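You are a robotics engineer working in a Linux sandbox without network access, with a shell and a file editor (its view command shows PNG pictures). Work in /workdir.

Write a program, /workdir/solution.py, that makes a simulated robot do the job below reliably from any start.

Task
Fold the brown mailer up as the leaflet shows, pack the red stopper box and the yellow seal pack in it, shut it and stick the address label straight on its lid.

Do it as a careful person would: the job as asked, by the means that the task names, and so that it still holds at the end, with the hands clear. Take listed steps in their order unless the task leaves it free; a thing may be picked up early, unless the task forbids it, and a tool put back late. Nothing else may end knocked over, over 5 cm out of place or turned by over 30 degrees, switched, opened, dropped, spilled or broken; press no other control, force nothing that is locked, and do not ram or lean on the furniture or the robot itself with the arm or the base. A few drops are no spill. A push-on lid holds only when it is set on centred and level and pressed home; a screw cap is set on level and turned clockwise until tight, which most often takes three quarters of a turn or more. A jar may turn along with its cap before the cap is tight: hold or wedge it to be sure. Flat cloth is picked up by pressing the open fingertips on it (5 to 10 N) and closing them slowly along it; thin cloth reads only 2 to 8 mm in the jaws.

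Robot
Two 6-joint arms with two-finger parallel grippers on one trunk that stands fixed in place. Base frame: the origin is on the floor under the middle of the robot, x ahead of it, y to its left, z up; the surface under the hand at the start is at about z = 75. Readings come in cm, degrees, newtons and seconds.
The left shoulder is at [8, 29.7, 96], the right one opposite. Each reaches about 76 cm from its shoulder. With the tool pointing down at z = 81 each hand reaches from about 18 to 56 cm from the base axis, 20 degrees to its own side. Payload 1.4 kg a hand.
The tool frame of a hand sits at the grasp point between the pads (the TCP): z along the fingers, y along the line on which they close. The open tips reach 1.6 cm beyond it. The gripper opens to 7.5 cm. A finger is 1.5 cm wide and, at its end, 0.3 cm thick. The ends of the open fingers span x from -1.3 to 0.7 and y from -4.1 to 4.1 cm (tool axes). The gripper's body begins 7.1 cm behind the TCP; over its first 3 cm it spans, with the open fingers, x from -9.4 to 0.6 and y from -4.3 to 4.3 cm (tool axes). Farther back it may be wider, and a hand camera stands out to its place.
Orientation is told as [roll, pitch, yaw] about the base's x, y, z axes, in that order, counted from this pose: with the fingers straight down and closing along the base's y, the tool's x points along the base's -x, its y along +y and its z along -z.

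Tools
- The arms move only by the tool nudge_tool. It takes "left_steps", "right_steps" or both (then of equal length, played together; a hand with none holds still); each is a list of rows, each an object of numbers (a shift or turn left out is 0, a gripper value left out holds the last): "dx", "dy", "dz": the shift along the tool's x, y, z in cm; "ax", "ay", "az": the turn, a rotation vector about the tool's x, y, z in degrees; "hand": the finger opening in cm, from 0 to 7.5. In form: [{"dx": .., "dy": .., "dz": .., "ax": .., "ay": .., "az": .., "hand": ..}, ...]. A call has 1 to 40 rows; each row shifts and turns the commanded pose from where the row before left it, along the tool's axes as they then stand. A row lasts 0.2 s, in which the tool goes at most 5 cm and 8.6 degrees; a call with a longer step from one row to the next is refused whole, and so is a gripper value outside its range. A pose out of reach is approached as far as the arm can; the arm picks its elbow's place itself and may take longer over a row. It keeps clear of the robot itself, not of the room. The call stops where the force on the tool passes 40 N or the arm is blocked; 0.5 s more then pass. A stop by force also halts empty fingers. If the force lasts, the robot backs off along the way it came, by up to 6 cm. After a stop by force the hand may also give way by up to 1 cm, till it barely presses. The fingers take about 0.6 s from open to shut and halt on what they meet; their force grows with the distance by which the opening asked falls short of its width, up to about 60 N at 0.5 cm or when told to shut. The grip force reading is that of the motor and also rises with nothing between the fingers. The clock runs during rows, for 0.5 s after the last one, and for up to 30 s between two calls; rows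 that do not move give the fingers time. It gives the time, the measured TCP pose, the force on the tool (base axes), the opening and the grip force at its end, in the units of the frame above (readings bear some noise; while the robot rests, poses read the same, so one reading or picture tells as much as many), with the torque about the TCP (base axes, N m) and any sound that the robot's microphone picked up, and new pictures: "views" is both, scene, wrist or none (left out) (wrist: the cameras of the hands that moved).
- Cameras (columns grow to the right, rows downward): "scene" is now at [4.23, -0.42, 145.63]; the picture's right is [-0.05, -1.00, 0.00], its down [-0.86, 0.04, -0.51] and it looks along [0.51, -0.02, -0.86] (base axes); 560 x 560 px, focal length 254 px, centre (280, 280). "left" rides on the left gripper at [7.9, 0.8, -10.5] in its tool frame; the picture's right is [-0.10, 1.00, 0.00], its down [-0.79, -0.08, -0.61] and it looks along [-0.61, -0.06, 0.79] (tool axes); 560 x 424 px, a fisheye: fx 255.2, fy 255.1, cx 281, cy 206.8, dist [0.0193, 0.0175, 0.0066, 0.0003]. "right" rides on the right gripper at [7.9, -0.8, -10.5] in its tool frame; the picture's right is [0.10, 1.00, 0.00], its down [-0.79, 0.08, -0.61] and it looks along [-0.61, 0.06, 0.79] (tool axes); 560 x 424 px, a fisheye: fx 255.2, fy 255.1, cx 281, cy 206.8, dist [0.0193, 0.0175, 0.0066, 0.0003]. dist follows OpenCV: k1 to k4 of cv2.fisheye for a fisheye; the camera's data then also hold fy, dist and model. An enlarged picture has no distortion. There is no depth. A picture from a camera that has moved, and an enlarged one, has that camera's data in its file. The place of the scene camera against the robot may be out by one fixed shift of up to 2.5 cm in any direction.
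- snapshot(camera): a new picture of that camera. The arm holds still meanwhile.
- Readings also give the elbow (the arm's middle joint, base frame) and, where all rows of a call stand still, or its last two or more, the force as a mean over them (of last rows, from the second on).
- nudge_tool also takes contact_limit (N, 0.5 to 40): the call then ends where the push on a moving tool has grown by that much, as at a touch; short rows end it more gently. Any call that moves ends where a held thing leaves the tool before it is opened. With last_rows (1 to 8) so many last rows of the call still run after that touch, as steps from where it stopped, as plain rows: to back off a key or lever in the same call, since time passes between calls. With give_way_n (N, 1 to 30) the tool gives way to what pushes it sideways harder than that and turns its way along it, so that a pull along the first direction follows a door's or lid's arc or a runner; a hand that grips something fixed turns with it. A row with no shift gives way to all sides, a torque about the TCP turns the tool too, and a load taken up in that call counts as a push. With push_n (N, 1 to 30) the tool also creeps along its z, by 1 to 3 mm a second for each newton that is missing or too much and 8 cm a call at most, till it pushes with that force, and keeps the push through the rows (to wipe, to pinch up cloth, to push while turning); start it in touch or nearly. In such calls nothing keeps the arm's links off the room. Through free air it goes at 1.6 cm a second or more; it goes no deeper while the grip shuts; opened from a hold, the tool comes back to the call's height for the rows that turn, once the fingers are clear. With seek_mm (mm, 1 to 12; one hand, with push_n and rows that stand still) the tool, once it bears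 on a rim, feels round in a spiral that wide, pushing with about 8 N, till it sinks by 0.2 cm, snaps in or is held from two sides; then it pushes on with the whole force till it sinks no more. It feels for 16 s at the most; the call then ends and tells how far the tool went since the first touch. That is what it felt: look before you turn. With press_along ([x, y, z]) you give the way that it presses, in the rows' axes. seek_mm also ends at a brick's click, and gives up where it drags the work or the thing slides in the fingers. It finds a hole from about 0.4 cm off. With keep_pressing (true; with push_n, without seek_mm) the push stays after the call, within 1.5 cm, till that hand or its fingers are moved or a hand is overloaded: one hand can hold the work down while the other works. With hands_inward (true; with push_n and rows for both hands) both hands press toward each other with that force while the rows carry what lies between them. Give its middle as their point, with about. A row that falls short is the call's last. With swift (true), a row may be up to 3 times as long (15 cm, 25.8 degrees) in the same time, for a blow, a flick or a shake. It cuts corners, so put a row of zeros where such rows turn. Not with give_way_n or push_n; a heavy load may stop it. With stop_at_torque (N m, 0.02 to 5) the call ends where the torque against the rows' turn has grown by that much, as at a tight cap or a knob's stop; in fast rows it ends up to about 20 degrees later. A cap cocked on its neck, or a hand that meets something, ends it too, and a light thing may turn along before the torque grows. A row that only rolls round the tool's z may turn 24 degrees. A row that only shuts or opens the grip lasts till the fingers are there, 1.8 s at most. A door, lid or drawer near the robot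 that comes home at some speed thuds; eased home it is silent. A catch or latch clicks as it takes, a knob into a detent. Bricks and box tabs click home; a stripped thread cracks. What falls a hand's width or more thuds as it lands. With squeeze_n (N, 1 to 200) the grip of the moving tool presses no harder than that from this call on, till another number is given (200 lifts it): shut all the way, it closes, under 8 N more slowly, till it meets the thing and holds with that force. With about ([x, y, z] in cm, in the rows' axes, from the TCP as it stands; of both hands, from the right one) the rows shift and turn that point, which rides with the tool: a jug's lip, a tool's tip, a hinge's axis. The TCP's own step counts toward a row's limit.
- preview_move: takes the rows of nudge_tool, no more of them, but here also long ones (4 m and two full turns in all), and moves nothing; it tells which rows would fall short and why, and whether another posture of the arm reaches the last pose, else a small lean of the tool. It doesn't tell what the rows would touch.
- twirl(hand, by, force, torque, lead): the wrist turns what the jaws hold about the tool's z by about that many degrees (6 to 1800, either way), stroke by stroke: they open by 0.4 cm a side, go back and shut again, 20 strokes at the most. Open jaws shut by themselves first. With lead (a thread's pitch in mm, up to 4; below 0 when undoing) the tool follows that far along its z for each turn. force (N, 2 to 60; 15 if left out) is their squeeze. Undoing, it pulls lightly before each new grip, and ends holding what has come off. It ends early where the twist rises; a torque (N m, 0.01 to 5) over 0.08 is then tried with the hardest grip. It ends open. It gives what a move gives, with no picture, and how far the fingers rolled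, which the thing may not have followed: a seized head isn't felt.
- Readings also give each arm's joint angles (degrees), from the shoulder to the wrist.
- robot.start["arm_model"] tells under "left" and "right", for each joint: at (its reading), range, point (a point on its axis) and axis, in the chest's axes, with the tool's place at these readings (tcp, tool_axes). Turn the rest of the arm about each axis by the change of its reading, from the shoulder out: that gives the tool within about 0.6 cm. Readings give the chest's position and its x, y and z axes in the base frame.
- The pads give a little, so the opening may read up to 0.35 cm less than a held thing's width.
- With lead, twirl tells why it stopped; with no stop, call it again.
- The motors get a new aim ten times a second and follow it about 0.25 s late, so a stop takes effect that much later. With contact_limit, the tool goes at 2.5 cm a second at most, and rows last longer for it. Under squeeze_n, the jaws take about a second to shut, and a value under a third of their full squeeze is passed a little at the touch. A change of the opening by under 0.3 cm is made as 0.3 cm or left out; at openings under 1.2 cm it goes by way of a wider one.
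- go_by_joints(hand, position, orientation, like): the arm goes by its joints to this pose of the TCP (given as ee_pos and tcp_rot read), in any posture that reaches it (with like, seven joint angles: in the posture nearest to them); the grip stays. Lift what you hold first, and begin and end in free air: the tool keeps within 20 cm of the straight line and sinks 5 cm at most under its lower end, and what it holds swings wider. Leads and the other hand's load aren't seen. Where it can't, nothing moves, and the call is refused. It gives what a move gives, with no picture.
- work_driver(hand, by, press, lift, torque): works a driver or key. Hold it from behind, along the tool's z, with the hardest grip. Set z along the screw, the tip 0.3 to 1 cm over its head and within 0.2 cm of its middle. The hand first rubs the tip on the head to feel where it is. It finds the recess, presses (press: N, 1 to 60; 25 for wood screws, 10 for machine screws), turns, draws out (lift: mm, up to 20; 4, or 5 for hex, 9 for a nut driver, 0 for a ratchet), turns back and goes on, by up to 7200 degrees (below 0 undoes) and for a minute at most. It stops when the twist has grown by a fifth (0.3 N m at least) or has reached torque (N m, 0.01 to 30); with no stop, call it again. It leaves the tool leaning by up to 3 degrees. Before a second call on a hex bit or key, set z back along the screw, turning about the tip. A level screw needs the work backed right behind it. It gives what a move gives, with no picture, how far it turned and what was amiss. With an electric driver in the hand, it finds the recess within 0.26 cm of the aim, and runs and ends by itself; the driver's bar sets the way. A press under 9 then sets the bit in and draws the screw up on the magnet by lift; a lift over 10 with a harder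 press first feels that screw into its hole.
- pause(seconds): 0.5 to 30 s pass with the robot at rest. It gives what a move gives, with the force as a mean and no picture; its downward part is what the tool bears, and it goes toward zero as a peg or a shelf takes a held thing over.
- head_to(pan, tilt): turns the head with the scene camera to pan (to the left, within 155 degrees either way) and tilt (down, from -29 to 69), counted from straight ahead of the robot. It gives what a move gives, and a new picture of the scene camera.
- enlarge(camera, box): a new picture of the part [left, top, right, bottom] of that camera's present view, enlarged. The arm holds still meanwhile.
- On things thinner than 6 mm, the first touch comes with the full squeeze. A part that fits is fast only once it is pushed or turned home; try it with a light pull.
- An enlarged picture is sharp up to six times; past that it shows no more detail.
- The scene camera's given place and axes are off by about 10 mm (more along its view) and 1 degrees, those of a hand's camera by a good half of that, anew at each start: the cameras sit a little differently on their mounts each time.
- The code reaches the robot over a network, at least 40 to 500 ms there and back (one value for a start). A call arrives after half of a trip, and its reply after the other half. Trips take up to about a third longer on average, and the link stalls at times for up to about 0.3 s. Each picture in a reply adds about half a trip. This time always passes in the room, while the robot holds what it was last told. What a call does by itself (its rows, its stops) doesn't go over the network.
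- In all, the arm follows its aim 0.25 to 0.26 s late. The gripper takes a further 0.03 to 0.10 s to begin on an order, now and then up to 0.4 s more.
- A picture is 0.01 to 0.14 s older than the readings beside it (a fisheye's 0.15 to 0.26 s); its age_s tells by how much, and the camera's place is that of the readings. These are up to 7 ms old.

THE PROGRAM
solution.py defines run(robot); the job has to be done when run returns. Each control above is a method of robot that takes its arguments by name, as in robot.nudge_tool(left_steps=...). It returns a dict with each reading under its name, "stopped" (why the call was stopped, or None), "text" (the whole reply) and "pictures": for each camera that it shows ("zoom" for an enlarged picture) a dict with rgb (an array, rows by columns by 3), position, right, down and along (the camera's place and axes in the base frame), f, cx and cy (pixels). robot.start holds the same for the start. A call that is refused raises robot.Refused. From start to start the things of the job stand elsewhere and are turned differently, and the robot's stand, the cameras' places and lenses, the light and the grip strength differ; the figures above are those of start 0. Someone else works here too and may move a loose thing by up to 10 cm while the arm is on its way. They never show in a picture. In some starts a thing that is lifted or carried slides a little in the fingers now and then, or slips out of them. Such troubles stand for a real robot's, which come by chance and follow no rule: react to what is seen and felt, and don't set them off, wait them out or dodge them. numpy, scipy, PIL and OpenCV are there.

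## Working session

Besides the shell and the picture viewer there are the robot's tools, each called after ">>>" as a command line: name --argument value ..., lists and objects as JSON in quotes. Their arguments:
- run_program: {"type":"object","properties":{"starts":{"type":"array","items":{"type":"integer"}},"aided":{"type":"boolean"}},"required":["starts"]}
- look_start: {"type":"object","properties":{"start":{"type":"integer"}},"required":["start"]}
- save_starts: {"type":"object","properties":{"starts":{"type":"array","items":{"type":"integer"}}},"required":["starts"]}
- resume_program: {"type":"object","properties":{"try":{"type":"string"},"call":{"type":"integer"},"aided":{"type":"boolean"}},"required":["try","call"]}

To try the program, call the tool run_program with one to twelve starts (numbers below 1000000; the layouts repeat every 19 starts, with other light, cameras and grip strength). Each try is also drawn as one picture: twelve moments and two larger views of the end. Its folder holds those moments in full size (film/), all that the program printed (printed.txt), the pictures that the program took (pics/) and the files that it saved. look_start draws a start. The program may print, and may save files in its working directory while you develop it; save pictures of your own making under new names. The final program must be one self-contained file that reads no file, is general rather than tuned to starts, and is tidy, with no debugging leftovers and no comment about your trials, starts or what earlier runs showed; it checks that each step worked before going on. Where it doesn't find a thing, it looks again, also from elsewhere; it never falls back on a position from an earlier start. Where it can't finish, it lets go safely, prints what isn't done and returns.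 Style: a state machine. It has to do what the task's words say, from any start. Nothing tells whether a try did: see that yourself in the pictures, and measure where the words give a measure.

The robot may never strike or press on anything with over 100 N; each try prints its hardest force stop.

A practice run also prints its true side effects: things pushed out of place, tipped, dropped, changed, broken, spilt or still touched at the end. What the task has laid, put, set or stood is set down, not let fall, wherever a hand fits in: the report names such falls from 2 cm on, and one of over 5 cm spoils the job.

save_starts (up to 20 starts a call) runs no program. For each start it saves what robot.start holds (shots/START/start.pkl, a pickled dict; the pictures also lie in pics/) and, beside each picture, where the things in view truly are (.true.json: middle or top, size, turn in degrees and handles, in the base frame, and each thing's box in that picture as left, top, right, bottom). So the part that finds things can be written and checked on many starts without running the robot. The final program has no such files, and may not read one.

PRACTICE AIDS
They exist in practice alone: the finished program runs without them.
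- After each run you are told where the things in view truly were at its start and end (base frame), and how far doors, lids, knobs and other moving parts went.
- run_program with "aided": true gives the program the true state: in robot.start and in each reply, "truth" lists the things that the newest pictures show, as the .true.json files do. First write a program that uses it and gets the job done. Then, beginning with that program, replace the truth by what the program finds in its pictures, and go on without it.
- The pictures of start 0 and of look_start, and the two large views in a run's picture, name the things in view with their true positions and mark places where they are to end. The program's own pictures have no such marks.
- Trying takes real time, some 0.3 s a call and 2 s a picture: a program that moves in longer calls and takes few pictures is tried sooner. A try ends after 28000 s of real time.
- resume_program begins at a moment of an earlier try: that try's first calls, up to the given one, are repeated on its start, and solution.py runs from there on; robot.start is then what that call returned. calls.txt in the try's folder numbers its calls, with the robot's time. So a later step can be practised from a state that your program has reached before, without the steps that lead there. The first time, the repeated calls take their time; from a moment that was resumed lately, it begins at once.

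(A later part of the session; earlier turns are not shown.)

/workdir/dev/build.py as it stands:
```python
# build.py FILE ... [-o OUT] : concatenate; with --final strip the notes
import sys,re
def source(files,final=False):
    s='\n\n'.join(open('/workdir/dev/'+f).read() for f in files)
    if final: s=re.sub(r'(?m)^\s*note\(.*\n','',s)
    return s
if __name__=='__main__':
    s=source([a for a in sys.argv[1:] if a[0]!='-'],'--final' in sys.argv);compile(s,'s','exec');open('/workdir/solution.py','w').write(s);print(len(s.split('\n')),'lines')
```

```bash
cd /workdir/dev; sed -n 1,400p fin/g_job.py
```

```text
def both(crease, value):
    return {f"{hand} {crease}": value for hand in SIDE}


def flap(hand, outer, top, inner):
    return {f"{hand} outer wall": outer, f"{hand} wall top": top, f"{hand} inner wall": inner}


OPEN_BOX = {"front wall": 90, "back wall": 90, **both("front ear", 90), **both("back ear", 90),
            **flap("left", 90, 90, 90), **flap("right", 90, 90, 90)}
UNSEEN = ground((20, -60), (80, 60), 2, FEEDER[2] + 0.5).reshape(-1, 3)


class Bench:
    """What the robot knows of the work before it, and the skills that the steps share."""

    def __init__(self, robot):
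        self.arms = Arms(robot)
        self.eyes = Eyes(self.arms)
        self.shape = self.room = self.zone = self.load = None
        self.items, self.stations, self.moved = {}, {}, set()

    @property
    def place(self):
        return vec(*self.shape.origin[:2], heading(self.shape.M[:, 0]))

    def side(self, hand):
        return Side(hand, self.shape.origin, self.shape.M)

    def angle(self, crease):
        return self.shape.angles.get(crease, 0)

    def card(self):
        return card_points(self.shape.angles)

    def expect(self, angles=(), place=None):
        """Note what a move should have done to the mailer."""
        x, y, yaw = self.place if place is None else place
        self.shape = Shape(vec(x, y, TABLE), turn(EZ, yaw), {**self.shape.angles, **dict(angles)})

    def look(self, ranges=()):
        """See where the mailer is, and how the creases stand that may be anywhere within ranges."""
        ranges, points, fits = dict(ranges), put(self.card(), self.place), []
        low, high = points.min(0), points.max(0)
        for reach in (3, 12):
            view = self.eyes.close((low + high) / 2, (high - low).max() + 3 * reach + 4)
            shape = fit(view, self.shape, ranges, reach)[1]
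            fits.append((share_met(view, shape), shape))
            if fits[-1][0] > 0.5:
                break
        share, shape = max(fits, key=lambda result: result[0])
        note("  look", share, vec(*shape.origin[:2], heading(shape.M[:, 0])), *[f"{n} {shape.angles[n]:.0f}" for n in ranges])
        if share < 0.3:
            raise Trouble("the mailer does not look as it should")
        self.expect({name: shape.angles[name] for name in ranges}, vec(*shape.origin[:2], heading(shape.M[:, 0])))

    def confirm(self):
        """With a hand about to touch it, make sure that the mailer is still where it was."""
        before = self.place
        self.look()
        if not near(self.place, before, (1.2, 1.2, 4)):
            raise Trouble("the mailer has been moved")

    def find(self, name):
        known = self.items.get(name)
        item = known and self.eyes.item_near(name, self.shape, known.place)
        item = item or self.eyes.search(self.eyes.find_item, name, self.shape)
        if not item:
            raise Trouble(f"did not find the {name}")
        self.items[name] = item
        return item

    def obstacles(self, but=None):
        if self.room is None:
            return UNSEEN
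        things = [item_points(item) for name, item in self.items.items() if name != but]
        return np.vstack([put(self.card(), self.place), self.room.fixed] + things)

    def travel(self, hand, pose, *more, want=3.0, but=None):
        self.arms.go(hand, *self.arms.way_to(hand, pose, self.obstacles(but), want), *more)

    def work(self, hand, strokes):
        for speed, way in strokes:
            self.arms.go(hand, *way, speed=speed)

    def reach(self, hand, strokes, confirm=False):
        """Go through free air to where the strokes begin, and make them."""
        (speed, way), *rest = strokes
        if confirm or speed < 3:
            self.travel(hand, way[0])
            if confirm:
                self.confirm()
            self.work(hand, [(speed, way[1:])] * (len(way) > 1) + rest)
        else:
            self.travel(hand, *way)
            self.work(hand, rest)

    def together(self, strokes):
        """Both hands go to where their strokes begin, and make them in step."""
        for hand in SIDE:
            self.travel(hand, strokes[hand][0][1][0])
        self.confirm()
        for (speed, left), (_, right) in zip(strokes["left"], strokes["right"]):
            self.arms.move({"left": left, "right": right}, speed)

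    def park(self, *hands):
        for hand in hands or SIDE:
            if np.linalg.norm(self.arms.aim(hand).p - parking(hand).p) > 0.1:
                self.travel(hand, parking(hand))
            self.arms.anchor(hand)

    def check_hold(self, hand):
        if not 0.08 < self.arms.opening(hand) < 1.5:
            raise Trouble(f"the {hand} hand has no hold on the card")

    def take(self, hand, grip, squeeze=200, confirm=True):
        """Grip an upright part of the mailer from above. Gives the hand's pose."""
        self.reach(hand, [(3, from_above(grip))], confirm)
        self.arms.grip(hand, 0, squeeze)
        self.check_hold(hand)
        return opened(self.arms.pose(hand), 0)

    def release(self, hand, up=8.0, back=0.0):
        """Ease off, open the fingers and draw them away."""
        pose = self.arms.pose(hand)
        self.arms.go(hand, pose, speed=1)
        self.arms.grip(hand, 3)
        self.arms.go(hand, shifted(backed(pose, back), up * EZ), speed=2)

    def lift_off(self, hand, up=9.0):
        pose = self.arms.pose(hand)
        self.arms.go(hand, pose, shifted(pose, up * EZ), speed=2)

    def carry(self, hand, goal):
        aim = self.arms.aim(hand)
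        self.arms.go(hand, *[carried(aim, self.place, place) for place in between(self.place, goal)[1:]], speed=1.5)
        self.expect(place=goal)
        self.check_hold(hand)

    def haul(self, hand, grip, goal, squeeze=200):
        """Take hold of the mailer and slide it to goal. The hand keeps its hold."""
        places = [] if near(self.place, goal, (1, 1, 3)) else self.room.path(self.card(), self.place, goal, hand, grip)
        self.take(hand, grip, squeeze)
        for place in places:
            self.carry(hand, place)
        self.look()
        for _ in range(2):
            if near(self.place, goal, (1, 1, 3)):
                break
            self.carry(hand, goal)
            self.look()

    def pick(self, name, hand, grasp):
        item = self.items[name]
        pose = taking(grasp, item.place)
        self.travel(hand, shifted(pose, 4.5 * EZ))
        slack = self.arms.settle(hand, pose.p + 4.5 * EZ)
        self.arms.go(hand, shifted(pose, slack), speed=1)
        if self.arms.pose(hand).p[2] > pose.p[2] + 1.3:
            raise Trouble(f"a finger came down on something beside the {name}")
        self.arms.settle(hand, pose.p, 1)
        self.arms.grip(hand, 0, 25)
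        if abs(self.arms.opening(hand) + 0.15 - item.size[1]) > 0.6:
            raise Trouble(f"did not get the {name} squarely")
        self.load = name, hand, grasp
        self.arms.go(hand, opened(shifted(pose, 5.5 * EZ), 0), speed=1)

    def check_load(self):
        name, hand, _ = self.load
        if self.arms.opening(hand) < self.items[name].size[1] - 1:
            self.load = None
            raise Trouble(f"the {name} slipped out of the fingers")

    def set_down(self, place, heights, floor=0.0):
        """Lower the carried item onto place, by way of these heights, and open the fingers."""
        name, hand, grasp = self.load
        self.check_load()
        slack = self.arms.settle(hand, setting(grasp, place, heights[0]).p)
        for height in heights[1:]:
            pose = setting(grasp, place, height)
            self.arms.go(hand, shifted(pose, slack), speed=1)
            if self.arms.pose(hand).p[2] > pose.p[2] + 1.3:
                self.arms.go(hand, setting(grasp, place, heights[0]), speed=1)
                raise Trouble(f"the {name} met something on its way down")
        self.check_load()
        self.arms.settle(hand, setting(grasp, place, floor + 0.05).p, 2)
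        self.arms.grip(hand, min(7.5, self.items[name].size[1] + (0.7 if floor else 2)))
        self.items[name], self.load = self.items[name]._replace(place=place), None

    def set_on_table(self, place):
        name, hand, grasp = self.load
        self.travel(hand, setting(grasp, place, 5.5), want=5.5, but=name)
        self.set_down(place, (5.5, 0.7))
        self.arms.go(hand, shifted(self.arms.aim(hand), 5.5 * EZ), speed=1.5)

    def packing_points(self, name):
        """What will stand in the way when that item is taken to be packed."""
        others = [item_points(item) for other, item in self.items.items() if other != name]
        return np.vstack([put(card_points(OPEN_BOX), self.stations["lid"])] + others)

    def put_aside(self, name, busy):
        """Move an item off the busy points, to where it is easy to take. Tells whether there was a way to."""
        item = self.items[name]
        choice = find_grasp(self.room, item, self.obstacles(name), GRASPS, SIDE)
        busy = np.vstack([busy] + [item_points(thing) for other, thing in self.items.items() if other != name])
        place = choice and spare_place(self.room, item, *choice, busy, self.packing_points(name))
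        note("aside", name, choice, item.place, place)
        if place is None:
            return False
        self.pick(name, *choice)
        self.set_on_table(place)
        self.moved.add(name)
        self.park()
        return True

    def clear(self, places):
        """Put aside the items that lie where the mailer will pass."""
        busy = np.vstack([self.zone, sweep(self.card()[::3], [self.place, *places])])
        tree = cKDTree(busy[:, :2])
        for name in SIZES:
            if tree.query(item_points(self.find(name))[:, :2])[0].min() < (0.3 if name in self.moved else 1.5):
                self.put_aside(name, busy)

    def let_go(self):
        """After trouble: put back what is carried, free the fingers and take the hands away."""
        def free(hand):
            pose, opening = self.arms.pose(hand), self.arms.opening(hand)
            if np.linalg.norm(pose.p - parking(hand).p) > 3:
                self.arms.go(hand, pose, speed=1)
                self.arms.grip(hand, min(7.5, opening + 2 * (opening > 0.05)))
                self.arms.go(hand, backed(pose, 3), shifted(backed(pose, 5), 4 * EZ), speed=1)

        steps = [lambda: self.load and self.set_on_table(self.items[self.load[0]].place)]
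        steps += [functools.partial(step, hand) for step in (free, self.park) for hand in ("right", "left")]
        for step in steps:
            try:
                step()
            except Trouble as trouble:
                print("While letting go:", trouble)
        self.load = None


class Job(Bench):
    """The state machine.

    A state starts with the hands parked. It looks whether its step is done and, if so, gives the next state.
    If not, it does the step and gives itself, so that the result is checked.
    """

    def __init__(self, robot):
        super().__init__(robot)
        self.visits, self.latched = Counter(), set()

    def run(self):
        state = self.survey
        while state:
            self.visits[state] += 1
            note("==", state.__name__, self.visits[state], "t", self.arms.now["time"])
            if self.visits[state] > self.TRIES.get(state.__name__, 6):
                steps = list(self.LEFT_TO_DO)
                print("Not done:", "; ".join(self.LEFT_TO_DO[step] for step in steps[steps.index(state.__name__):]))
                return
            try:
                self.park()
                state = state()
            except Trouble as trouble:
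                print(f"Trouble in {state.__name__}: {trouble}")
                note("TROUBLE", trouble)
                self.let_go()

    TRIES = {"survey": 3, "fold_back_ears": 14, "fold_front_ears": 7, "pack": 10}
    LEFT_TO_DO = {
        "survey": "finding the things", "fold_back_ears": "the back ears", "raise_front_wall": "the front wall",
        "fold_front_ears": "the front ears", "roll_left_side": "the back and left walls",
        "roll_right_side": "the right wall", "pack": "packing", "shut_lid": "shutting the lid", "stick_label": "the label"}

    def survey(self):
        """Find everything, get cameras and hands to agree, and choose where each step is done."""
        self.room = None
        for self.eyes.gaze in GAZES:
            self.eyes.wide()
            self.shape = self.eyes.find_blank()
            if self.shape:
                break
        else:
            raise Trouble("did not find the flat mailer")
        sightings = {hand: self.sight(hand) for hand in SIDE}
        self.confirm()
        self.expect(place=self.place + self.eyes.calibrate(sightings))
        label = self.eyes.search(self.eyes.find_label)
        if label is None:
            raise Trouble("did not find the label")
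        self.room = self.eyes.map_room(self.shape, [self.find(name) for name in SIZES], label)
        self.plan()
        return self.fold_back_ears

    def sight(self, hand):
        seen = []
        for spot, lean in POSTURES:
            if len(seen) < 3:
                self.travel(hand, Side.of(hand, np.zeros(3)).tip(spot, lean))
                seen += filter(None, [self.eyes.sight(hand, self.shape)])
        self.park(hand)
        if len(seen) < 2:
            raise Trouble(f"the {hand} hand's camera did not see the mailer")
        return seen

    def plan(self):
        half_done = card_points({**OPEN_BOX, **flap("right", 0, 0, 0)})[::3]
        wishes = {"front wall": ((43, 2, 0), FLAT, front_wall_needs),
                  "front ears": ((37, 0, 0), FLAT, front_ears_needs),
                  "lid": ((43, 7, 0), card_points(OPEN_BOX)[::3], lid_needs)}
        self.stations = {name: self.room.station(*wish) for name, wish in wishes.items()}
        self.stations["left side"] = self.room.station(self.stations["front ears"] + (3, 0, 0), FLAT, left_side_needs)
        self.stations["right side"] = self.room.station(self.stations["lid"], half_done, right_side_needs)
        note("stations", *self.stations.values())
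        scoop = poses_of(side_scoop(Side.of("left", self.stations["left side"])))
        places = [self.stations[name] for name in ("front wall", "front ears", "left side")]
        self.zone = np.vstack([sweep(FLAT, places), put(half_done, self.stations["right side"]),
                               [pose.p + vec(x, 1, 0) for pose in scoop for x in (-1, 2, 5)]])

    def fold_back_ears(self):
        self.look(both("back ear", (0, 110)))
        flat = [hand for hand in SIDE if self.angle(hand + " back ear") < 74]
        if not flat:
            return self.raise_front_wall
        for hand, lean in itertools.product(flat, (4, 14)):
            if self.room.allows(back_ear_needs(hand, lean, self.place)):
                self.clear([self.place])
                self.fold_back_ear(hand, lean)
                return self.fold_back_ears
        goal = self.room.station((35, 2, 0), FLAT, both_ears_needs)
        hand = OTHER[flat[0]]
        if len(flat) == 1 and self.room.admits(hand, ear_grip(self.side(hand))):
            self.clear([goal])
            self.haul(hand, ear_grip(self.side(hand)), goal)
            self.release(hand)
        else:
            pair, goal = shoves(self.room, self.place, goal)[0]
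            note("shove", pair, goal)
            self.clear([goal])
            self.together({hand: peg_shove(hand, pair, self.place, goal) for hand in SIDE})
            self.expect(place=goal)
        return self.fold_back_ears

    def fold_back_ear(self, hand, lean):
        ear, holder = hand + " back ear", OTHER[hand]
        self.reach(holder, ear_hold(self.side(holder), lean), confirm=True)
        self.look()
        for drag in (5, 6.5, 8):
            if self.angle(ear) < 8:
                self.reach(hand, ear_lift(self.side(hand), lean, drag))
                self.expect({ear: 10})
                self.look({ear: (0, 35)})
        if self.angle(ear) < 8:
            raise Trouble(f"the {ear} did not come up")
        self.reach(hand, ear_fold(self.side(hand), lean))
        self.expect({ear: 88})
        self.lift_off(holder)

    def raise_front_wall(self):
        self.look({"front wall": (0, 110)})
        wall = self.angle("front wall")
        if wall > (84.5 if self.visits[self.raise_front_wall] < 4 else 80):
            return self.fold_front_ears
        station, start = self.stations["front wall"], wall
        if wall < 15 or not self.room.allows(front_wall_needs(self.place)):
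            self.clear([station])
            self.haul("left", ear_grip(self.side("left")), station)
            if wall < 15:
                self.scoop_front_wall()
            self.release("left")
        self.reach("left", base_hold(self.side("left")))
        self.look({"front wall": (0, 45)} if wall < 15 else ())
        strokes = wall_fold(self.side("right"), 22 if wall < 15 else max(start, 36), wall > 70)
        (self.work if wall < 15 else self.reach)("right", strokes)
        self.expect({"front wall": 88, **both("front ear", -20)})
        self.lift_off("left", 11)
        self.park()
        self.look(both("front ear", (-50, 10)))
        return self.raise_front_wall

    def scoop_front_wall(self):
        """The left hand tips the blank up by its ear, so that a finger of the right one gets under the front wall."""
        above, under = wall_scoop(self.side("right"))
        level = self.arms.aim("left")
        self.reach("right", [above])
        self.arms.go("left", nose_up(self.side("left"), level), speed=0.6)
        self.work("right", [under])
        self.arms.go("left", level, speed=0.6)
        self.expect({"front wall": 22}, self.place + (1, 0, 0))

    def fold_front_ears(self):
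        self.look(both("front ear", (-50, 110)))
        open_ears = [hand for hand in SIDE if self.angle(hand + " front ear") < 70]
        if not open_ears:
            return self.roll_left_side
        hand = open_ears[0]
        ear, holder, station = hand + " front ear", OTHER[hand], self.stations["front ears"]
        self.clear([station])
```

```bash
cd /workdir/dev; sed -n 400,760p fin/g_job.py; cat fin/z_dev.py fin/z_run.py
```

```text
        self.clear([station])
        self.haul(holder, ear_grip(self.side(holder), 25 if hand == "left" else 8), station)
        strokes = front_ear_fold(self.side(hand), max(10, self.angle(ear)))
        self.reach(hand, strokes[:2])
        self.check_hold(hand)
        self.work(hand, strokes[2:])
        self.expect({ear: 86})
        self.release(holder)
        return self.fold_front_ears

    def side_is_done(self, hand, more=()):
        self.look({**dict(more), **flap(hand, (0, 92), (0, 95), (-10, 110))})
        if hand in self.latched and self.angle(hand + " outer wall") > 80:
            self.expect({**flap(hand, 90, 90, 90), hand + " front ear": 90, hand + " back ear": 90})
            return True
        self.latched.discard(hand)
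        return False

    def roll_left_side(self):
        if self.side_is_done("left", {"back wall": (0, 95)}):
            return self.roll_right_side
        self.clear([self.stations["left side"]])
        self.raise_back_wall()
        self.roll_side("left", 15)
        self.release("right")
        return self.roll_left_side

    def raise_back_wall(self):
        """The left hand starts the back wall by its ear; the right one takes over and holds it upright."""
        first = self.angle("back wall") < 22
        if first:
            station = self.stations["front ears"]
            if not near(self.place, station, (1.5, 2.5, 7)):
                self.haul("left", ear_grip(self.side("left")), station)
                self.release("left")
            side = self.side("left")
            grip = self.take("left", ear_grip(side, -2))
            self.arms.go("left", *[back_wall_at(side, grip, 0, angle) for angle in (0, 15, 38)], speed=0.8)
            self.expect({"back wall": 37})
            self.look({"back wall": (15, 50)})
        side, start = self.side("right"), self.angle("back wall")
        grip = self.take("right", ear_grip(side, start - 36, start), confirm=not first)
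        self.arms.go("right", back_wall_at(side, grip, start, start), speed=0.8)
        if first:
            self.release("left", 0, 7)
            self.arms.go("left", Pose(self.arms.aim("left").p + side.along(-3, -10, 3), self.side("left").tool(0, 10, 20)))
        slide, aim = np.clip(self.stations["left side"][0] - self.place[0], 0, 4), 88
        steps = zip(np.linspace(start, aim, 5), np.linspace(0, slide, 5))
        self.arms.go("right", *[back_wall_at(side, grip, start, angle, 4, shift) for angle, shift in steps], speed=0.8)
        self.expect({"back wall": 87}, self.place + (0.8 * slide, 0, 0))
        for tolerance in (1.5, 2, 2.5, 3.5):
            self.check_hold("right")
            self.look({"back wall": (65, 98)})
            if abs(self.angle("back wall") - 88) < tolerance:
                return
            aim += 88 - self.angle("back wall")
            self.arms.go("right", back_wall_at(side, grip, start, aim, 5, slide), speed=0.8)
        raise Trouble("the back wall did not come upright")

    def roll_right_side(self):
        if self.side_is_done("right"):
            self.expect(OPEN_BOX)
            return self.pack
        self.haul("left", wall_grip(self.side("left")), self.stations["right side"], 25)
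        self.roll_side("right", 20)
        self.release("left", 7)
        return self.roll_right_side

    def roll_side(self, hand, tilt):
        """With the other hand holding the mailer: roll a side flap over the ears and seat its tabs."""
        holder, outer, clicks = OTHER[hand], hand + " outer wall", self.arms.clicks
        if self.angle(outer) > 80:
            last = side_roll(self.side(hand))[0][1][-1]
            self.reach(hand, [(1.5, [shifted(last, 7 * EZ), last])])
        else:
            above, under = side_scoop(self.side(hand))
            level, flat = self.arms.aim(holder), self.angle(outer) < 25
            self.reach(hand, [above])
            if flat:
                self.arms.go(holder, leaned(self.side(holder), level, tilt), speed=0.6)
            self.work(hand, [under])
            if flat:
                self.arms.go(holder, level, speed=0.6)
                self.expect({outer: 17})
                self.look({outer: (0, 35)})
            self.work(hand, side_roll(self.side(hand)))
            self.expect({**flap(hand, 90, 92, 55), hand + " front ear": 90, hand + " back ear": 90})
            self.look({hand + " wall top": (0, 100), hand + " inner wall": (0, 100)})
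            if self.angle(hand + " wall top") + self.angle(hand + " inner wall") < 70:
                raise Trouble(f"the {hand} flap did not roll over")
        self.work(hand, side_clinch(self.side(hand)))
        self.expect(flap(hand, 90, 80, 100))
        self.seat_tabs(hand, clicks)
        self.arms.grip(hand, 2.2)
        side = self.side(hand)
        self.arms.go(hand, palm(side, 0, 2.2, 2.5), opened(wall_grip(side), 2.2), speed=1)
        self.arms.go(hand, opened(shifted(wall_grip(side), 7 * EZ), 3), speed=2)
        if self.arms.clicks > clicks:
            self.latched.add(hand)
            self.expect(flap(hand, 90, 90, 90))

    def seat_tabs(self, hand, clicks):
        """Press the wall's top with the jaws lightly shut, till its tabs click into their slots."""
        for force in (13, 16, 20):
            self.look()
            side = self.side(hand)
            self.arms.grip(hand, 0, 5)
            self.arms.go(hand, palm(side, 4), palm(side, force), speed=0.4)
            if self.arms.clicks == clicks:
                rocked = [swung(palm(side, force), side.at(0, 9.5, 7.5), turn(side.M @ EX, a)) for a in (4, -4, 0)]
                self.arms.go(hand, *rocked, speed=0.3)
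            if self.arms.clicks > clicks:
                return
            self.arms.go(hand, opened(self.arms.pose(hand), 0), speed=1)
            self.arms.grip(hand, 0)

    def pack(self):
        self.look()
        if not near(self.place, self.stations["lid"], (2, 2.5, 6)):
            self.haul("left", wall_grip(self.side("left")), self.stations["lid"], 25)
            self.release("left", 7)
            return self.pack
        for name, v in SEATS.items():
            item = self.find(name)
            u_low, v_low, _ = self.side("left").local(put(corners(item.size), item.place)).min(0)
            u_high, v_high, _ = self.side("left").local(put(corners(item.size), item.place)).max(0)
            inside = abs(u_low + u_high) < 10 and abs(v_low + v_high) < 16
            note("seat", name, vec(u_low, u_high, v_low, v_high))
            if inside and u_low > -5.4 and -8.2 < v_low and v_high < (8.2 if v > 0 else 0.4):
                continue
            choice = find_grasp(self.room, item, self.obstacles(name), PACKING)
            if choice:
                self.put_in(name, choice[1], v)
            elif inside:
                continue
            elif not self.put_aside(name, put(self.card(), self.place)):
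                raise Trouble(f"found no way to take the {name}")
            return self.pack
        return self.shut_lid

    def put_in(self, name, grasp, v):
        self.pick(name, "left", grasp)
        way = packing_way(grasp, self.place, v)
        self.travel("left", way[0], want=5.5, but=name)
        self.check_load()
        self.look()
        self.arms.go("left", *packing_way(grasp, self.place, v), speed=2)
        self.set_down(vec(*put(vec(0.4, v, 0), self.place)[:2], self.place[2]), (9.2, 5, 1.1), CARD)
        out = shifted(self.arms.aim("left"), self.side("left").along(-1, -0.4 * np.sign(v), 10))
        self.arms.go("left", out, speed=1.2)
        self.arms.go("left", shifted(out, self.side("left").along(-3.5, 16 - v, 2)))

    def shut_lid(self):
        self.look({"lid": (-10, 95), "tuck flap": (-15, 100), **both("lid wing", (-5, 95))})
        lid = self.angle("lid")
        if lid > 84:
            self.expect({"lid": 90, "tuck flap": 90, **both("lid wing", 90)})
            return self.stick_label
        if lid > 58:
            raise Trouble("the tuck flap is outside the front wall")
        if lid < 18 or min(self.angle(hand + " lid wing") for hand in SIDE) < 70:
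            self.fold_wings()
        elif lid < 40:
            self.lower_lid()
        if self.angle("lid") < 36:
            raise Trouble("the lid did not stay down")
        holder = self.side("left")
        self.reach("left", brace(holder))
        self.crease_tuck(holder)
        self.tuck_in(holder)
        return self.shut_lid

    def fold_wings(self):
        lid = max(self.angle("lid"), -4)
        self.together({hand: wing_fold(self.side(hand), min(self.angle(hand + " lid wing"), 65), lid) for hand in SIDE})
        for hand in SIDE:
            self.check_hold(hand)
        self.expect({"lid": 47, "tuck flap": -5, **both("lid wing", 90)})
        self.arms.go("right", wing_grip(self.side("right"), 95, 49, down=5))
        self.leave_wing("left")
        self.lower_lid(held=True)

    def leave_wing(self, hand):
        pose = self.arms.pose(hand)
        self.arms.go(hand, pose)
        self.arms.grip(hand, 1.5)
        self.arms.go(hand, backed(pose, 5.5), speed=1)
        self.arms.go(hand, shifted(backed(pose, 5.5), self.side(hand).along(3, 5, 3)))

    def lower_lid(self, held=False):
        """A fingertip bends the lid down so far that it springs back to half shut."""
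        self.look({"lid": (15, 60)})
        side, lid = self.side("left"), self.angle("lid")
        self.reach("left", [(3, [on_lid(side, lid, gap=4), on_lid(side, lid, gap=1)]), (0.6, [on_lid(side, lid, 2.5)])])
        if held:
            self.leave_wing("right")
        goal, force = 66, 4
        for _ in range(2):
            steps = zip(np.linspace(lid, goal, 4), np.linspace(2.5, force, 4))
            self.arms.go("left", *[on_lid(side, *step) for step in steps], speed=0.8)
            for _ in range(3):
                u, _, z = side.local(self.arms.point("left", LID_TOUCH)) - HINGE
                short = goal - 1 - np.degrees(np.arctan2(-u, z))
                note("lid short", short, force)
                if not 2.5 < short < 30:
                    break
                force += short / 3
                self.arms.go("left", on_lid(side, goal, force), speed=0.5)
            self.arms.go("left", *[on_lid(side, goal, force)] * 3, on_lid(side, goal), on_lid(side, 42, gap=2), speed=1)
            self.expect({"lid": 44, "tuck flap": 0})
            self.look({"lid": (15, 60)})
            side, lid = self.side("left"), self.angle("lid")
            if lid > 41:
                break
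            goal += min(10, 47 - lid)

    def braced(self, holder, stroke, pushes):
        """The right hand makes a stroke while the left one pushes back on the lid's hinge."""
        self.arms.move({"right": stroke[1], "left": [bracing(holder, push) for push in pushes]}, stroke[0])

    def crease_tuck(self, holder):
        self.look({"lid": (30, 58)})
        if self.angle("tuck flap") < 8:
            strokes = tuck_start(self.side("right"), self.angle("lid"), self.angle("tuck flap"))
            self.reach("right", strokes[:2])
            self.check_hold("right")
            self.work("right", strokes[2:])
            self.expect({"lid": 45, "tuck flap": 12})
            self.look({"lid": (30, 58), "tuck flap": (0, 30)})
        for _ in range(3):
            if self.angle("tuck flap") > 42:
                return
            approach, fold, away = tuck_fold(self.side("right"), self.angle("lid"), self.angle("tuck flap"))
            self.reach("right", [approach])
            self.braced(holder, fold, (2.5, 3.5, 4))
            self.braced(holder, away, (2, 1.5))
            self.expect({"lid": 44, "tuck flap": 50})
            self.look({"lid": (25, 62), "tuck flap": (0, 75)})
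        if self.angle("tuck flap") <= 42:
            raise Trouble("the tuck flap did not take a crease")

    def tuck_in(self, holder):
        """Push the tuck flap under, take that corner between the fingers and lead it down behind the front wall."""
        side, start, extra = self.side("right"), np.clip(self.angle("lid"), 40, 48), np.zeros(3)

        def lag(lid):
            """How far the near finger is off its spot on the flap; the force is put right by that."""
            tip = side.local(self.arms.point("right", side.finger(-1, self.arms.opening("right"))))
            off = (tuck_spot(lid) - tip) * (1, 0, 1)
            extra[:] += np.clip(off, -1.5, 1.5) * (1.07, 0, 2.67) * (np.abs(off) > 0.25)
            note("lag", lid, off, extra)
            return off

        def corner(lid, opening, down=0.0):
            force = TUCK_PUSH * slant(lid + TUCKED + 90) + down * slant(lid + 90) + extra
            return near_finger(side, tuck_spot(lid), 32 + (lid - start) / 2, opening, force)

        approach, under = tuck_under(side, self.angle("lid"), self.angle("tuck flap"), start)
        self.reach("right", [approach])
        self.braced(holder, under, np.linspace(2, 4, 6))
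        for _ in range(4):
            if lag(start) @ slant(start + TUCKED + 90) < 0.5:
                break
            self.arms.go("right", corner(start, 5.6), speed=0.5)
        else:
            raise Trouble("the tuck flap did not go under the lid")
        span = 3.8 / np.sin(np.radians(122 - start)) + 0.2
        self.arms.go("right", *[corner(start, opening) for opening in (5.2, span + 0.4, span)], speed=0.5)
        lag(start)
        for step in range(1, 9):
            lid = min(start + 7 * step, 67)
            self.arms.go("right", corner(lid, span, min(3, 1.5 * step)), speed=0.5)
            if lag(lid)[2] > -0.5 and lid == 67:
                break
        over, home = lid_home(side, 67)
        self.braced(holder, over, (1, 0))
        self.work("right", [home])
        self.expect({"lid": 90, "tuck flap": 90})
        self.arms.go("left", bracing(holder, None, 1), bracing(holder, None, 2, 8), speed=1.5)
        self.lift_off("right", 8)

    def stick_label(self):
        self.look({"lid": (60, 95)})
        if self.angle("lid") < 84:
            return self.shut_lid
        (u, v, askew), overlap = self.eyes.label_at(put(vec(0, -1.75, 7.5), self.place), self.shape.M)
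        note("on lid", u, v, askew, overlap)
        if overlap > 0.7 and self.visits[self.stick_label] > 1:
            print(f"Done. The label lies {abs(askew):.0f} degrees off straight.")
            return None
        held = self.take_label()
        lay = label_lay(self.place, held)
        self.work("right", lay[:2])
        left = self.side("left")
        first = dab(left, 2, -0.5)
        self.reach("left", [(3, [shifted(first[0], 4.5 * EZ), first[0]]), (0.6, first[1:])])
        self.work("right", lay[2:])
        self.park("right")
        spots = ((0, -1.75), (-3.2, 0.2), (-3.2, -3.7), (0, -3.7), (3.2, -3.7), (3.2, 0.2))
        self.arms.go("left", first[1], first[0], speed=1)
        for spot in spots:
            above, on, pressing = dab(left, *spot)
            self.arms.go("left", above, speed=2)
            self.arms.go("left", on, pressing, pressing, on, above, speed=0.7)
        self.lift_off("left", 6)
        return self.stick_label

    def take_label(self):
        """Peel the label off its feeder and bring it over the lid. Gives how it sits in the fingers."""
        label = self.eyes.search(self.eyes.find_label)
        if label is None:
            raise Trouble("did not find the label")
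        for joints, azimuth, pitch in itertools.product((6, 2), (35, 28, 42, 20, 50), (20, 28, 35, 12)):
            pinch, held = label_pinch(label, azimuth, pitch)
            strokes = label_take(label, pinch)
            poses = poses_of(strokes + label_lay(self.place, held)) + [label_shown(self.place, held)]
            if all(self.room.admits("right", pose, -0.6, joints) for pose in poses):
                break
        else:
            raise Trouble("cannot reach the label")
        note("label grasp", azimuth, pitch, joints)
        self.reach("right", strokes[:2])
        self.arms.settle("right", pinch.p, 2)
        self.arms.grip("right", 0, 15)
        self.work("right", strokes[2:])
        self.look()
        self.travel("right", label_shown(self.place, held), want=8)
        M = self.arms.pose("right").R @ held.axes
        (u, v, askew), overlap = self.eyes.label_at(self.arms.point("right", TIP) - M @ held.tip, M)
        note("in hand", u, v, askew, overlap)
        if overlap < 0.5:
            raise Trouble("the label is not in the fingers")
        if overlap < 0.75:
            return held
        return Held(held.axes @ turn(EZ, askew), (held.tip - vec(u, v, 0)) @ turn(EZ, askew))


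def run(robot):
    job = Job(robot)
    job.run()
import pickle as _pickle, time as _time
_LOG = []
def note(*a):
    def f(x):
        if isinstance(x, (float, np.floating)): return '%.2f' % x
        if isinstance(x, np.ndarray): return str(np.round(x, 1).tolist()).replace(' ', '')
        return str(x)
    print(len(_LOG), *map(f, a), file=open('log.txt', 'a'))
class Logged:
    def __init__(s, robot):
        s.robot = robot; s.start = robot.start; s.Refused = robot.Refused; s.last = dict(robot.start); s.said = {}
    def __getattr__(s, name):
        def call(**k):
            r = getattr(s.robot, name)(**k); s.last.update(r)
            keep = {a: b for a, b in s.last.items() if a not in ('text', 'arm_model', 'heard', 'pictures', 'truth') and 'reach' not in a}
            keep.update({a: b for a, b in r.items() if a != 'text'})
            _LOG.append((name, k, keep))
            for a, b in r.items():
                if (a in ('heard', 'stopped') and b) or 'out of reach' in a: note('  !!', a, str(b)[:170])
            for h in SIDE:
                if h + '_steps' in k:
                    p, R = vec(*r[h + '_ee_pos']), from_rpy(r[h + '_tcp_rot'])
                    note('   .', h[0], 't%.0f' % r['time'], 'tip', p + R @ TIP, 'F', vec(*r[h + '_ft_force']), 'o', r[h + '_opening'])
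            if name == 'enlarge':
                out = []
                for t in [t for t in r.get('truth', []) if 'centre' in t]:
                    n = t['name'].replace('brown mailer', '').strip().replace('left ', 'L').replace('right ', 'R').replace('front ', 'f').replace('back ', 'b').replace(' wall', '').replace('lid wing', 'wing').replace(' flap', '')
                    v = round(t['now']) if 'now' in t else '%s %s %s' % (str(t['centre']).replace(' ', ''), t['yaw'] + (90 if n in ('', 'address label') else 0), t['tilt'])
                    if s.said.get(n, 0) != v: out.append('%s %s' % (n[:6] or 'M', v))
                    s.said[n] = v
                if out: note('  T', '; '.join(out))
            return r
        return call
def save_log(): _pickle.dump(_LOG, open('log.pkl', 'wb'))
_CFG = dict(stop=None, troubles=4, resume=None, until=1500)
#CFG
class _Halt(Exception): pass
_STATES, _note, _JOB = {}, note, []
def _snap(j):
    a, e = j.arms, j.eyes
    return dict(shape=j.shape and (j.shape.origin, j.shape.M, dict(j.shape.angles)), room=j.room and (j.room.outline, j.room.fixed), zone=j.zone,
                items={n: tuple(i) for n, i in j.items.items()}, stations=dict(j.stations), moved=set(j.moved), latched=set(j.latched),
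                skew=dict(a.skew), offset=dict(a.offset), told={h: tuple(p) for h, p in a.told.items()}, unsure=set(a.unsure), fix=e.fix, tint=e.tint, gaze=e.gaze,
                now={k: v for k, v in a.now.items() if k not in ('pictures', 'truth', 'text')})
def _restore(j, d):
    a, e = j.arms, j.eyes
    j.shape = Shape(*d['shape']); j.room = Room(a, *d['room']); j.zone = d['zone']; j.items = {n: Item(*i) for n, i in d['items'].items()}
    j.stations, j.moved, j.latched = d['stations'], d['moved'], d['latched']; a.skew, a.offset, a.unsure = d['skew'], d['offset'], d['unsure']
    a.told = {h: Pose(*p) for h, p in d['told'].items()}; e.fix, e.tint, e.gaze = d['fix'], d['tint'], d['gaze']; a.now.update(d['now'])
def note(*a):
    _note(*a)
    if a[0] == '==':
        _STATES[len(_LOG)] = a[1], _snap(_JOB[0]); _pickle.dump(_STATES, open('states.pkl', 'wb'))
        if a[1] == _CFG['stop'] or a[4] > _CFG['until']: raise _Halt
    if a[0] == 'TROUBLE':
        _CFG['troubles'] -= 1
        if _CFG['troubles'] <= 0: raise _Halt
def run(robot):
    robot = Logged(robot); keep = None
    if _CFG['resume']:
        name, keep = _pickle.load(open('/workdir/runs/%s/states.pkl' % _CFG['resume'][0], 'rb'))[_CFG['resume'][1]]
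        robot.start = {**keep['now'], **robot.start}; robot.last = dict(robot.start)
    job = Job(robot); _JOB.append(job)
    if keep:
        _restore(job, keep); job.eyes.wide()
        def survey(): return getattr(job, name)
        job.survey = survey
    try: job.run()
    except _Halt: pass
    finally: save_log()
```

```bash
cd /workdir/dev; sed -n 1,110p fin/b_shape.py; cat ideal.py; cat rep.py
```

```text
NAMES = list(PANELS)
CHAINS = {"base": []}
for _name in NAMES[1:]:
    CHAINS[_name] = CHAINS[PANELS[_name][0]] + [_name]


def panel_map(scale=10):
    """Which panel lies at each place of the flat blank."""
    labels = np.full((80 * scale, 80 * scale), -1, np.int8)
    for i, name in enumerate(NAMES):
        cv2.fillPoly(labels, [np.round((PANELS[name][3][:, 1::-1] + 40) * scale).astype(np.int32)], i)
    return labels


def rim_samples(step=0.6):
    """Points along the panels' outlines: the panel, the place, and the directions along and out of the rim."""
    rows = []
    for i, name in enumerate(NAMES):
        outline = PANELS[name][3]
        for a, b in zip(outline, np.roll(outline, -1, 0)):
            along = unit(b - a)
            out = np.cross(along, EZ) * np.sign(np.cross(along, EZ) @ (a - outline.mean(0)))
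            count = max(1, round(np.linalg.norm(b - a) / step))
            rows += [np.r_[i, a + (b - a) * (k + 0.5) / count, along, out] for k in range(count)]
    rows = np.array(rows)
    return rows[:, 0].astype(int), rows[:, 1:4], rows[:, 4:7], rows[:, 7:]


PANEL_MAP = panel_map()
RIM = rim_samples()


class View:
    """A picture, with the camera's place put right."""

    def __init__(self, picture, fix, arms=None, tint=None):
        R, shift = fix
        self.picture, self.arms = picture, arms
        self.position = R @ np.array(picture["position"]) + shift
        self.axes = R @ np.column_stack([picture["right"], picture["down"], picture["along"]])
        self.f, self.centre = picture["f"], vec(picture["cx"] - 0.5, picture["cy"] - 0.5)
        self.logs = np.log(cv2.GaussianBlur(picture["rgb"].astype(np.float32), (0, 0), 0.8) + 6)
        self.light, hues = self.logs.mean(2), -np.diff(self.logs)
        self.tint = self.tint_of(hues) if tint is None else tint
        self.hues = hues - self.tint[0]
        self.brown = self.hues.sum(2) / self.tint[1]

    def tint_of(self, hues):
        """The hue of the gray table, and how much warmer the card is."""
        hues = self.sample(hues, ground((25, -25), (65, 32), 0.5)).reshape(-1, 2)
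        warm = hues.sum(1)
        card = warm > np.percentile(warm, 10) + 0.35
        gray = np.median(hues[~card], 0)
        return gray, np.median(warm[card]) - gray.sum() if card.any() else 0.55

    def scale(self, point):
        """Pixels to the cm at a point."""
        return self.f / ((point - self.position) @ self.axes[:, 2])

    def project(self, points):
        local = (np.asarray(points, float) - self.position) @ self.axes
        if self.picture.get("model") != "fisheye":
            return local[..., :2] / local[..., 2:] * self.f + self.centre
        off_axis = np.linalg.norm(local[..., :2], axis=-1, keepdims=True) + 1e-9
        angle = np.arctan2(off_axis, local[..., 2:])
        angle *= np.polyval([*self.picture["dist"][::-1], 1], angle ** 2)
        return local[..., :2] / off_axis * angle * self.f + self.centre

    def sample(self, image, points):
        pixels = self.project(points).astype(np.float32)
        return cv2.remap(image, pixels[..., 0], pixels[..., 1], cv2.INTER_LINEAR, borderMode=cv2.BORDER_REPLICATE)

    def shows(self, points):
        """Which points lie in the picture and are not hidden by the arms."""
        pixels = self.project(points)
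        inside = ((pixels > 4) & (pixels < np.array(self.light.shape[::-1]) - 5)).all(1)
        inside &= points[:, 0] > DECK[0] + 2.5 + (DECK[1] - points[:, 2]) / 7
        inside &= np.linalg.norm(pixels - self.centre, axis=1) < 1.05 * self.f if "dist" in self.picture else True
        centres, radii = self.arms[0] - self.position, self.arms[1]
        rays = points - self.position
        far = np.linalg.norm(rays, axis=1, keepdims=True)
        depth = rays / far @ centres.T
        hidden = ((centres ** 2).sum(1) - depth ** 2 < radii ** 2) & (depth < far + 1) & (depth > radii + 3)
        return inside & ~hidden.any(1)


class Shape:
    """The mailer in the room: the place and axes of its base and the angle of each crease."""

    def __init__(self, origin, M, angles):
        self.origin, self.M, self.angles = origin, M, dict(angles)
        placed = placements(origin, M, angles)
        self.R = np.array([placed[name][0] for name in NAMES])
        self.t = np.array([placed[name][1] for name in NAMES])

    def bent(self, changes):
        return Shape(self.origin, self.M, {**self.angles, **changes})

    def first_hit(self, eye, points):
        """The first panel on the line of sight to each point (or -1), and how far before the point it lies."""
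        start = np.einsum("kji,kj->ki", self.R, eye - self.t)[:, None]
        rays = (points - eye) @ self.R
        share = -start[..., 2] / np.where(np.abs(rays[..., 2]) < 1e-6, 1e-6, rays[..., 2])
        cells = np.clip((start[..., :2] + rays[..., :2] * share[..., None] + 40) * 10 + 0.5, 0, 799).astype(int)
        hit = PANEL_MAP[cells[..., 0], cells[..., 1]] == np.arange(len(NAMES))[:, None]
        share = np.where(hit, share, 9)
        before = (1 - share.min(0)) * np.linalg.norm(points - eye, axis=1)
        return np.where(hit.any(0), share.argmin(0), -1), before

    def edges(self, view):
"""Ideal-world dry run of the whole job: arms follow exactly, looks confirm the belief."""
import sys,pickle,time,traceback;sys.path.insert(0,'/workdir/dev')
from build import source
from lay import layouts
exec(compile(source(['fin/%s.py'%f for f in 'a_core b_shape c_arms d_plan e_eyes f_moves g_job'.split()]),'/tmp/all.py','exec'))
open('/tmp/all.py','w').write(source(['fin/%s.py'%f for f in 'a_core b_shape c_arms d_plan e_eyes f_moves g_job'.split()]))
from guard import body_room,arm_room
VERB=0
def fmt(a): return ' '.join('%.1f'%x if isinstance(x,(float,np.floating)) else str(np.round(x,1).tolist()).replace(' ','') if isinstance(x,np.ndarray) else str(x) for x in a)
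def note(*a):
    if VERB or a[0] in ('stations','aside','shove','TROUBLE','label grasp') or (a[0]=='route' and a[3]>1.5): print('    ',fmt(a))
class Ideal:
    class Refused(Exception): pass
    def __init__(s,r):
        s.cmd={h:Pose(vec(*r[h+'_ee_pos']),from_rpy(r[h+'_tcp_rot'])) for h in SIDE};s.open={h:7.5 for h in SIDE};s.t=0;s.job=None;s.low={};s.width=None;s.start=s.reply();s.calls=0
    def reply(s):
        r={'time':s.t,'stopped':None}
        for h in SIDE:
            p,R=s.cmd[h][:2];r.update({h+'_ee_pos':p.tolist(),h+'_tcp_rot':Rotation.from_matrix(R@DOWN).as_euler('xyz',degrees=True).tolist(),h+'_opening':max(s.open[h],s.width[1] if s.width and s.width[0]==h else .22),h+'_joint angles':[0]*7})
        return r
    def worst(s,k,v):
        fr=[f.name for f in traceback.extract_stack() if f.filename=='/tmp/all.py' and f.name not in('call','play','move','go','work','run','reach')]
        key=(k,'/'.join(fr[:3]));s.low[key]=min(s.low.get(key,99),v)
    def nudge_tool(s,left_steps=None,right_steps=None,**k):
        rows={h:r for h,r in (('left',left_steps),('right',right_steps)) if r};n=len(next(iter(rows.values())));s.t+=.2*n+.5+.3;s.calls+=1
        assert n<=40 and all(len(r)==n for r in rows.values())
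        for i in range(n):
            for h,rr in rows.items():
                w=rr[i];p,R=s.cmd[h][:2];dp=vec(*[w.get(k,0) for k in ('dx','dy','dz')]);dr=vec(*[w.get(k,0) for k in ('ax','ay','az')])
                assert np.linalg.norm(dp)<=5 and np.linalg.norm(dr)<=8.6 and 0<=w.get('hand',0)<=7.5,w
                s.cmd[h]=Pose(p+R@dp,R@from_rotvec(dr));s.open[h]=w.get('hand',s.open[h])
                q,room=joints_for(h,*s.cmd[h][:2]);b=arm_balls(h,q,s.open[h])
                if room<2: s.worst('J'+h[0],room)
                o=own_room(*b,h)
                if o<-1.5: s.worst('body'+h[0],o)
                if s.job.room:
                    c=s.job.room.clearance(*b)
                    if c<.8: s.worst('fixed'+h[0],c)
                    for nm,it in s.job.items.items():
                        if not (s.job.load and s.job.load[0]==nm) and not any(f.name in('pick','set_down','set_on_table','put_in') for f in traceback.extract_stack()):
                            c=(cdist(b[0],item_points(it)).min(1)-b[1]).min()
                            if c<-.2: s.worst(nm[:3]+h[0],c)
            g=gap(*[pose_balls(h,opened(s.cmd[h],s.open[h])) for h in SIDE])
            if g<1: s.worst('arms',g)
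        return s.reply()
LAY=layouts();ROOMS=pickle.load(open('/workdir/dev/rooms.pkl','rb'))
class Mock(Job):
    def survey(s):
        T=s.T;m=T['brown mailer'];s.room=None;s.shape=Shape(vec(*m['centre'][:2],75),turn(EZ,m['yaw']+90),{})
        s.eyes.sight=lambda *a:1
        for h in SIDE: s.sight(h)
        s.items={n:Item(vec(*T[n]['centre'][:2],wrap(2*T[n]['yaw'])/2),SIZES[n]) for n in SIZES};l=T['address label'];s.lab=lab=vec(*l['centre'][:2],wrap(l['yaw']+90))
        if s.k in ROOMS: s.room=Room(s.arms,*ROOMS[s.k])
        else:
            feeder=vec(*put(vec(4.15,0,0),lab)[:2],lab[2]);s.room=Room(s.arms,rectangle({11:29,16:31,9:24}.get(s.k,17.5),84,-60,42),np.vstack([block_points(feeder,feeder[2],FEEDER),put(corners(LABEL,FEEDER[2]),lab)]))
        s.eyes.search=lambda f:lab;s.eyes.label_at=lambda *a:((0,0,0),.9 if s.arms.opening('right')<.3 and s.arms.aim('right').p[1]>-25 or s.stuck else 0);s.stuck=0
        t=time.time();s.plan();print('     plan %.1fs'%(time.time()-t));return s.fold_back_ears
    def look(s,ranges=()):
        s.arms.robot.t+=2
        c=s.room.clearance(put(s.card(),s.place)) if s.room else 9
        if c<1: s.arms.robot.worst('card',c)
    def find(s,n): s.arms.robot.t+=2;return s.items[n]
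    def pick(s,n,h,g):
        g0=s.arms.grip
        def grip(*a): s.arms.robot.width=(h,s.items[n].size[1]);g0(*a)
        s.arms.grip=grip;super().pick(n,h,g);s.arms.grip=g0
    def set_down(s,*a): super().set_down(*a);s.arms.robot.width=None
    def seat_tabs(s,h,c): s.arms.clicks+=1;super().seat_tabs(h,c)
    def take_label(s): r=super().take_label();s.stuck=1;return r
    def tuck_in(s,h):
        p=s.arms.point;side=s.side('right');s.arms.point=lambda *a:side.at(*tuck_spot(sys._getframe(1).f_locals['lid'])) if 'lid' in sys._getframe(1).f_locals else p(*a);super().tuck_in(h);s.arms.point=p
    def scoop_front_wall(s): super().scoop_front_wall()
if __name__=='__main__':
    VERB='-v' in sys.argv
    for k in [int(a) for a in sys.argv[1:] if a[0]!='-'] or range(19):
        t0=time.time();R=Ideal(pickle.load(open('/workdir/shots/%d/start.pkl'%k,'rb')));J=Mock(R);R.job=J;J.T=LAY[k];J.k=k;print('== layout',k,flush=True)
        try: J.run()
        except Exception: traceback.print_exc()
        print('     t %.0f calls %d cpu %.0f'%(R.t,R.calls,time.time()-t0),'; '.join('%s %s %.1f'%(*a,v) for a,v in R.low.items()),flush=True)
"""The whole job in the replica, looks replaced by the truth. rep.py LAYOUT [from-state-number] [-u stopstate]"""
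import sys,os;sys.path.insert(0,'/workdir/dev');ARGS=sys.argv[1:];sys.argv=['x']
import sim,ideal
from ideal import *
K=int(ARGS[0]);OUT='/tmp/rep%d'%K;os.makedirs(OUT,exist_ok=True)
T=LAY[K];m=T['brown mailer'];S=sim.Sim(c=m['centre'][:2],yaw=m['yaw']+90,mu=.5,mut=.5);r0=S.reply;S.width=None;S.t=0;S.clicks=0
def reply():
    r=r0()
    for h in SIDE:
        r[h+'_joint angles']=[0]*7
        if S.width and S.width[0]==h: r[h+'_opening']=S.width[1]
    n=int(S.d.eq_active[:2].sum())
    r['heard']='click' if n>S.clicks else None;S.clicks=n
    return r
S.reply=reply;S.start=reply();S.worst=lambda *a:0
class Halt(Exception): pass
def note(*a):
    if a[0]=='==':
        print('       touched:',S.touched());J.n+=1
        pickle.dump((S.state(),a[1],{k:v for k,v in J.__dict__.items() if k in('stations','zone','moved','latched','lab','stuck')},J.shape and (J.shape.origin,J.shape.M,J.shape.angles),{n:tuple(i) for n,i in J.items.items()},{h:tuple(p) for h,p in J.arms.told.items()}),open('%s/%d.pkl'%(OUT,J.n),'wb'))
        if '-u' in ARGS and a[1]==ARGS[ARGS.index('-u')+1]: raise Halt
        a=a+('#%d'%J.n,)
    print('  ',fmt(a),flush=True)
    if a[0]=='TROUBLE':
        J.bad+=1
        if J.bad>(0 if '-1' in ARGS else 2): raise Halt
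ideal.note=note
class Rep(Mock):
    def look(s,ranges=()):
        t={x['name'].replace('brown mailer','').strip():x for x in S.reply()['truth']};ranges=dict(ranges)
        if 'lid' in ranges and t['lid']['now']<80: b=np.radians(90-t['back wall']['now']);K=vec(7.1*np.sin(b),0,7.1*np.cos(b)-7.1)+12*slant(t['lid']['now']-np.degrees(b));e=np.degrees(np.arctan2(-K[0],K[2]));t['tuck flap']['now']+=t['lid']['now']-np.degrees(b)-e;t['lid']['now']=e
        s.expect({n:t[n]['now'] for n in ranges},vec(*t['']['centre'][:2],wrap(t['']['yaw']+90)));S.shot()
        print('     look',fmt([s.place]),'tilt',t['']['tilt'],' '.join('%s %.0f'%(n.replace('left ','L').replace('right ','R').replace('front ','f').replace('back ','b').replace(' wall',''),x['now']) for n,x in t.items() if n and (abs(x['now']-s.angle(n))>8 or n in ranges)),flush=True)
    seat_tabs=Job.seat_tabs;tuck_in=Job.tuck_in
    def sight(s,h): return 1
    def shut_lid(s):
        i=S.m.body('blank').id
        if S.m.body_mass[i]<.1: S.m.body_mass[i]+=.12;S.m.body_inertia[i]*=5
        return Job.shut_lid(s)
J=Rep(S);J.T=T;J.k=K;J.n=0;J.bad=0
if len(ARGS)>1 and ARGS[1].isdigit():
    J.survey();st,name,d,sh,items,told=pickle.load(open('%s/%s.pkl'%(OUT,ARGS[1]),'rb'));S.restore(st);S.clicks=int(S.d.eq_active[:2].sum());J.__dict__.update(d);J.shape=Shape(*sh);J.items={n:Item(*i) for n,i in items.items()};J.arms.told={h:Pose(*p) for h,p in told.items()};J.arms.now.update(S.reply());J.n=int(ARGS[1])-2
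    def survey(): return getattr(J,name)
    J.survey=survey;OUT0=OUT;OUT='/tmp/repx';os.makedirs(OUT,exist_ok=True)
    if '-s' in ARGS: OUT=OUT0;J.n+=0
if '-w' in ARGS: S.view=eval('dict(%s)'%ARGS[ARGS.index('-w')+1])
if '-f' in ARGS: S.film=int(ARGS[ARGS.index('-f')+1])
try: J.run()
except Halt: pass
print('touched',S.touched());pickle.dump(S.frames,open('/tmp/frames%d.pkl'%K,'wb'))
```

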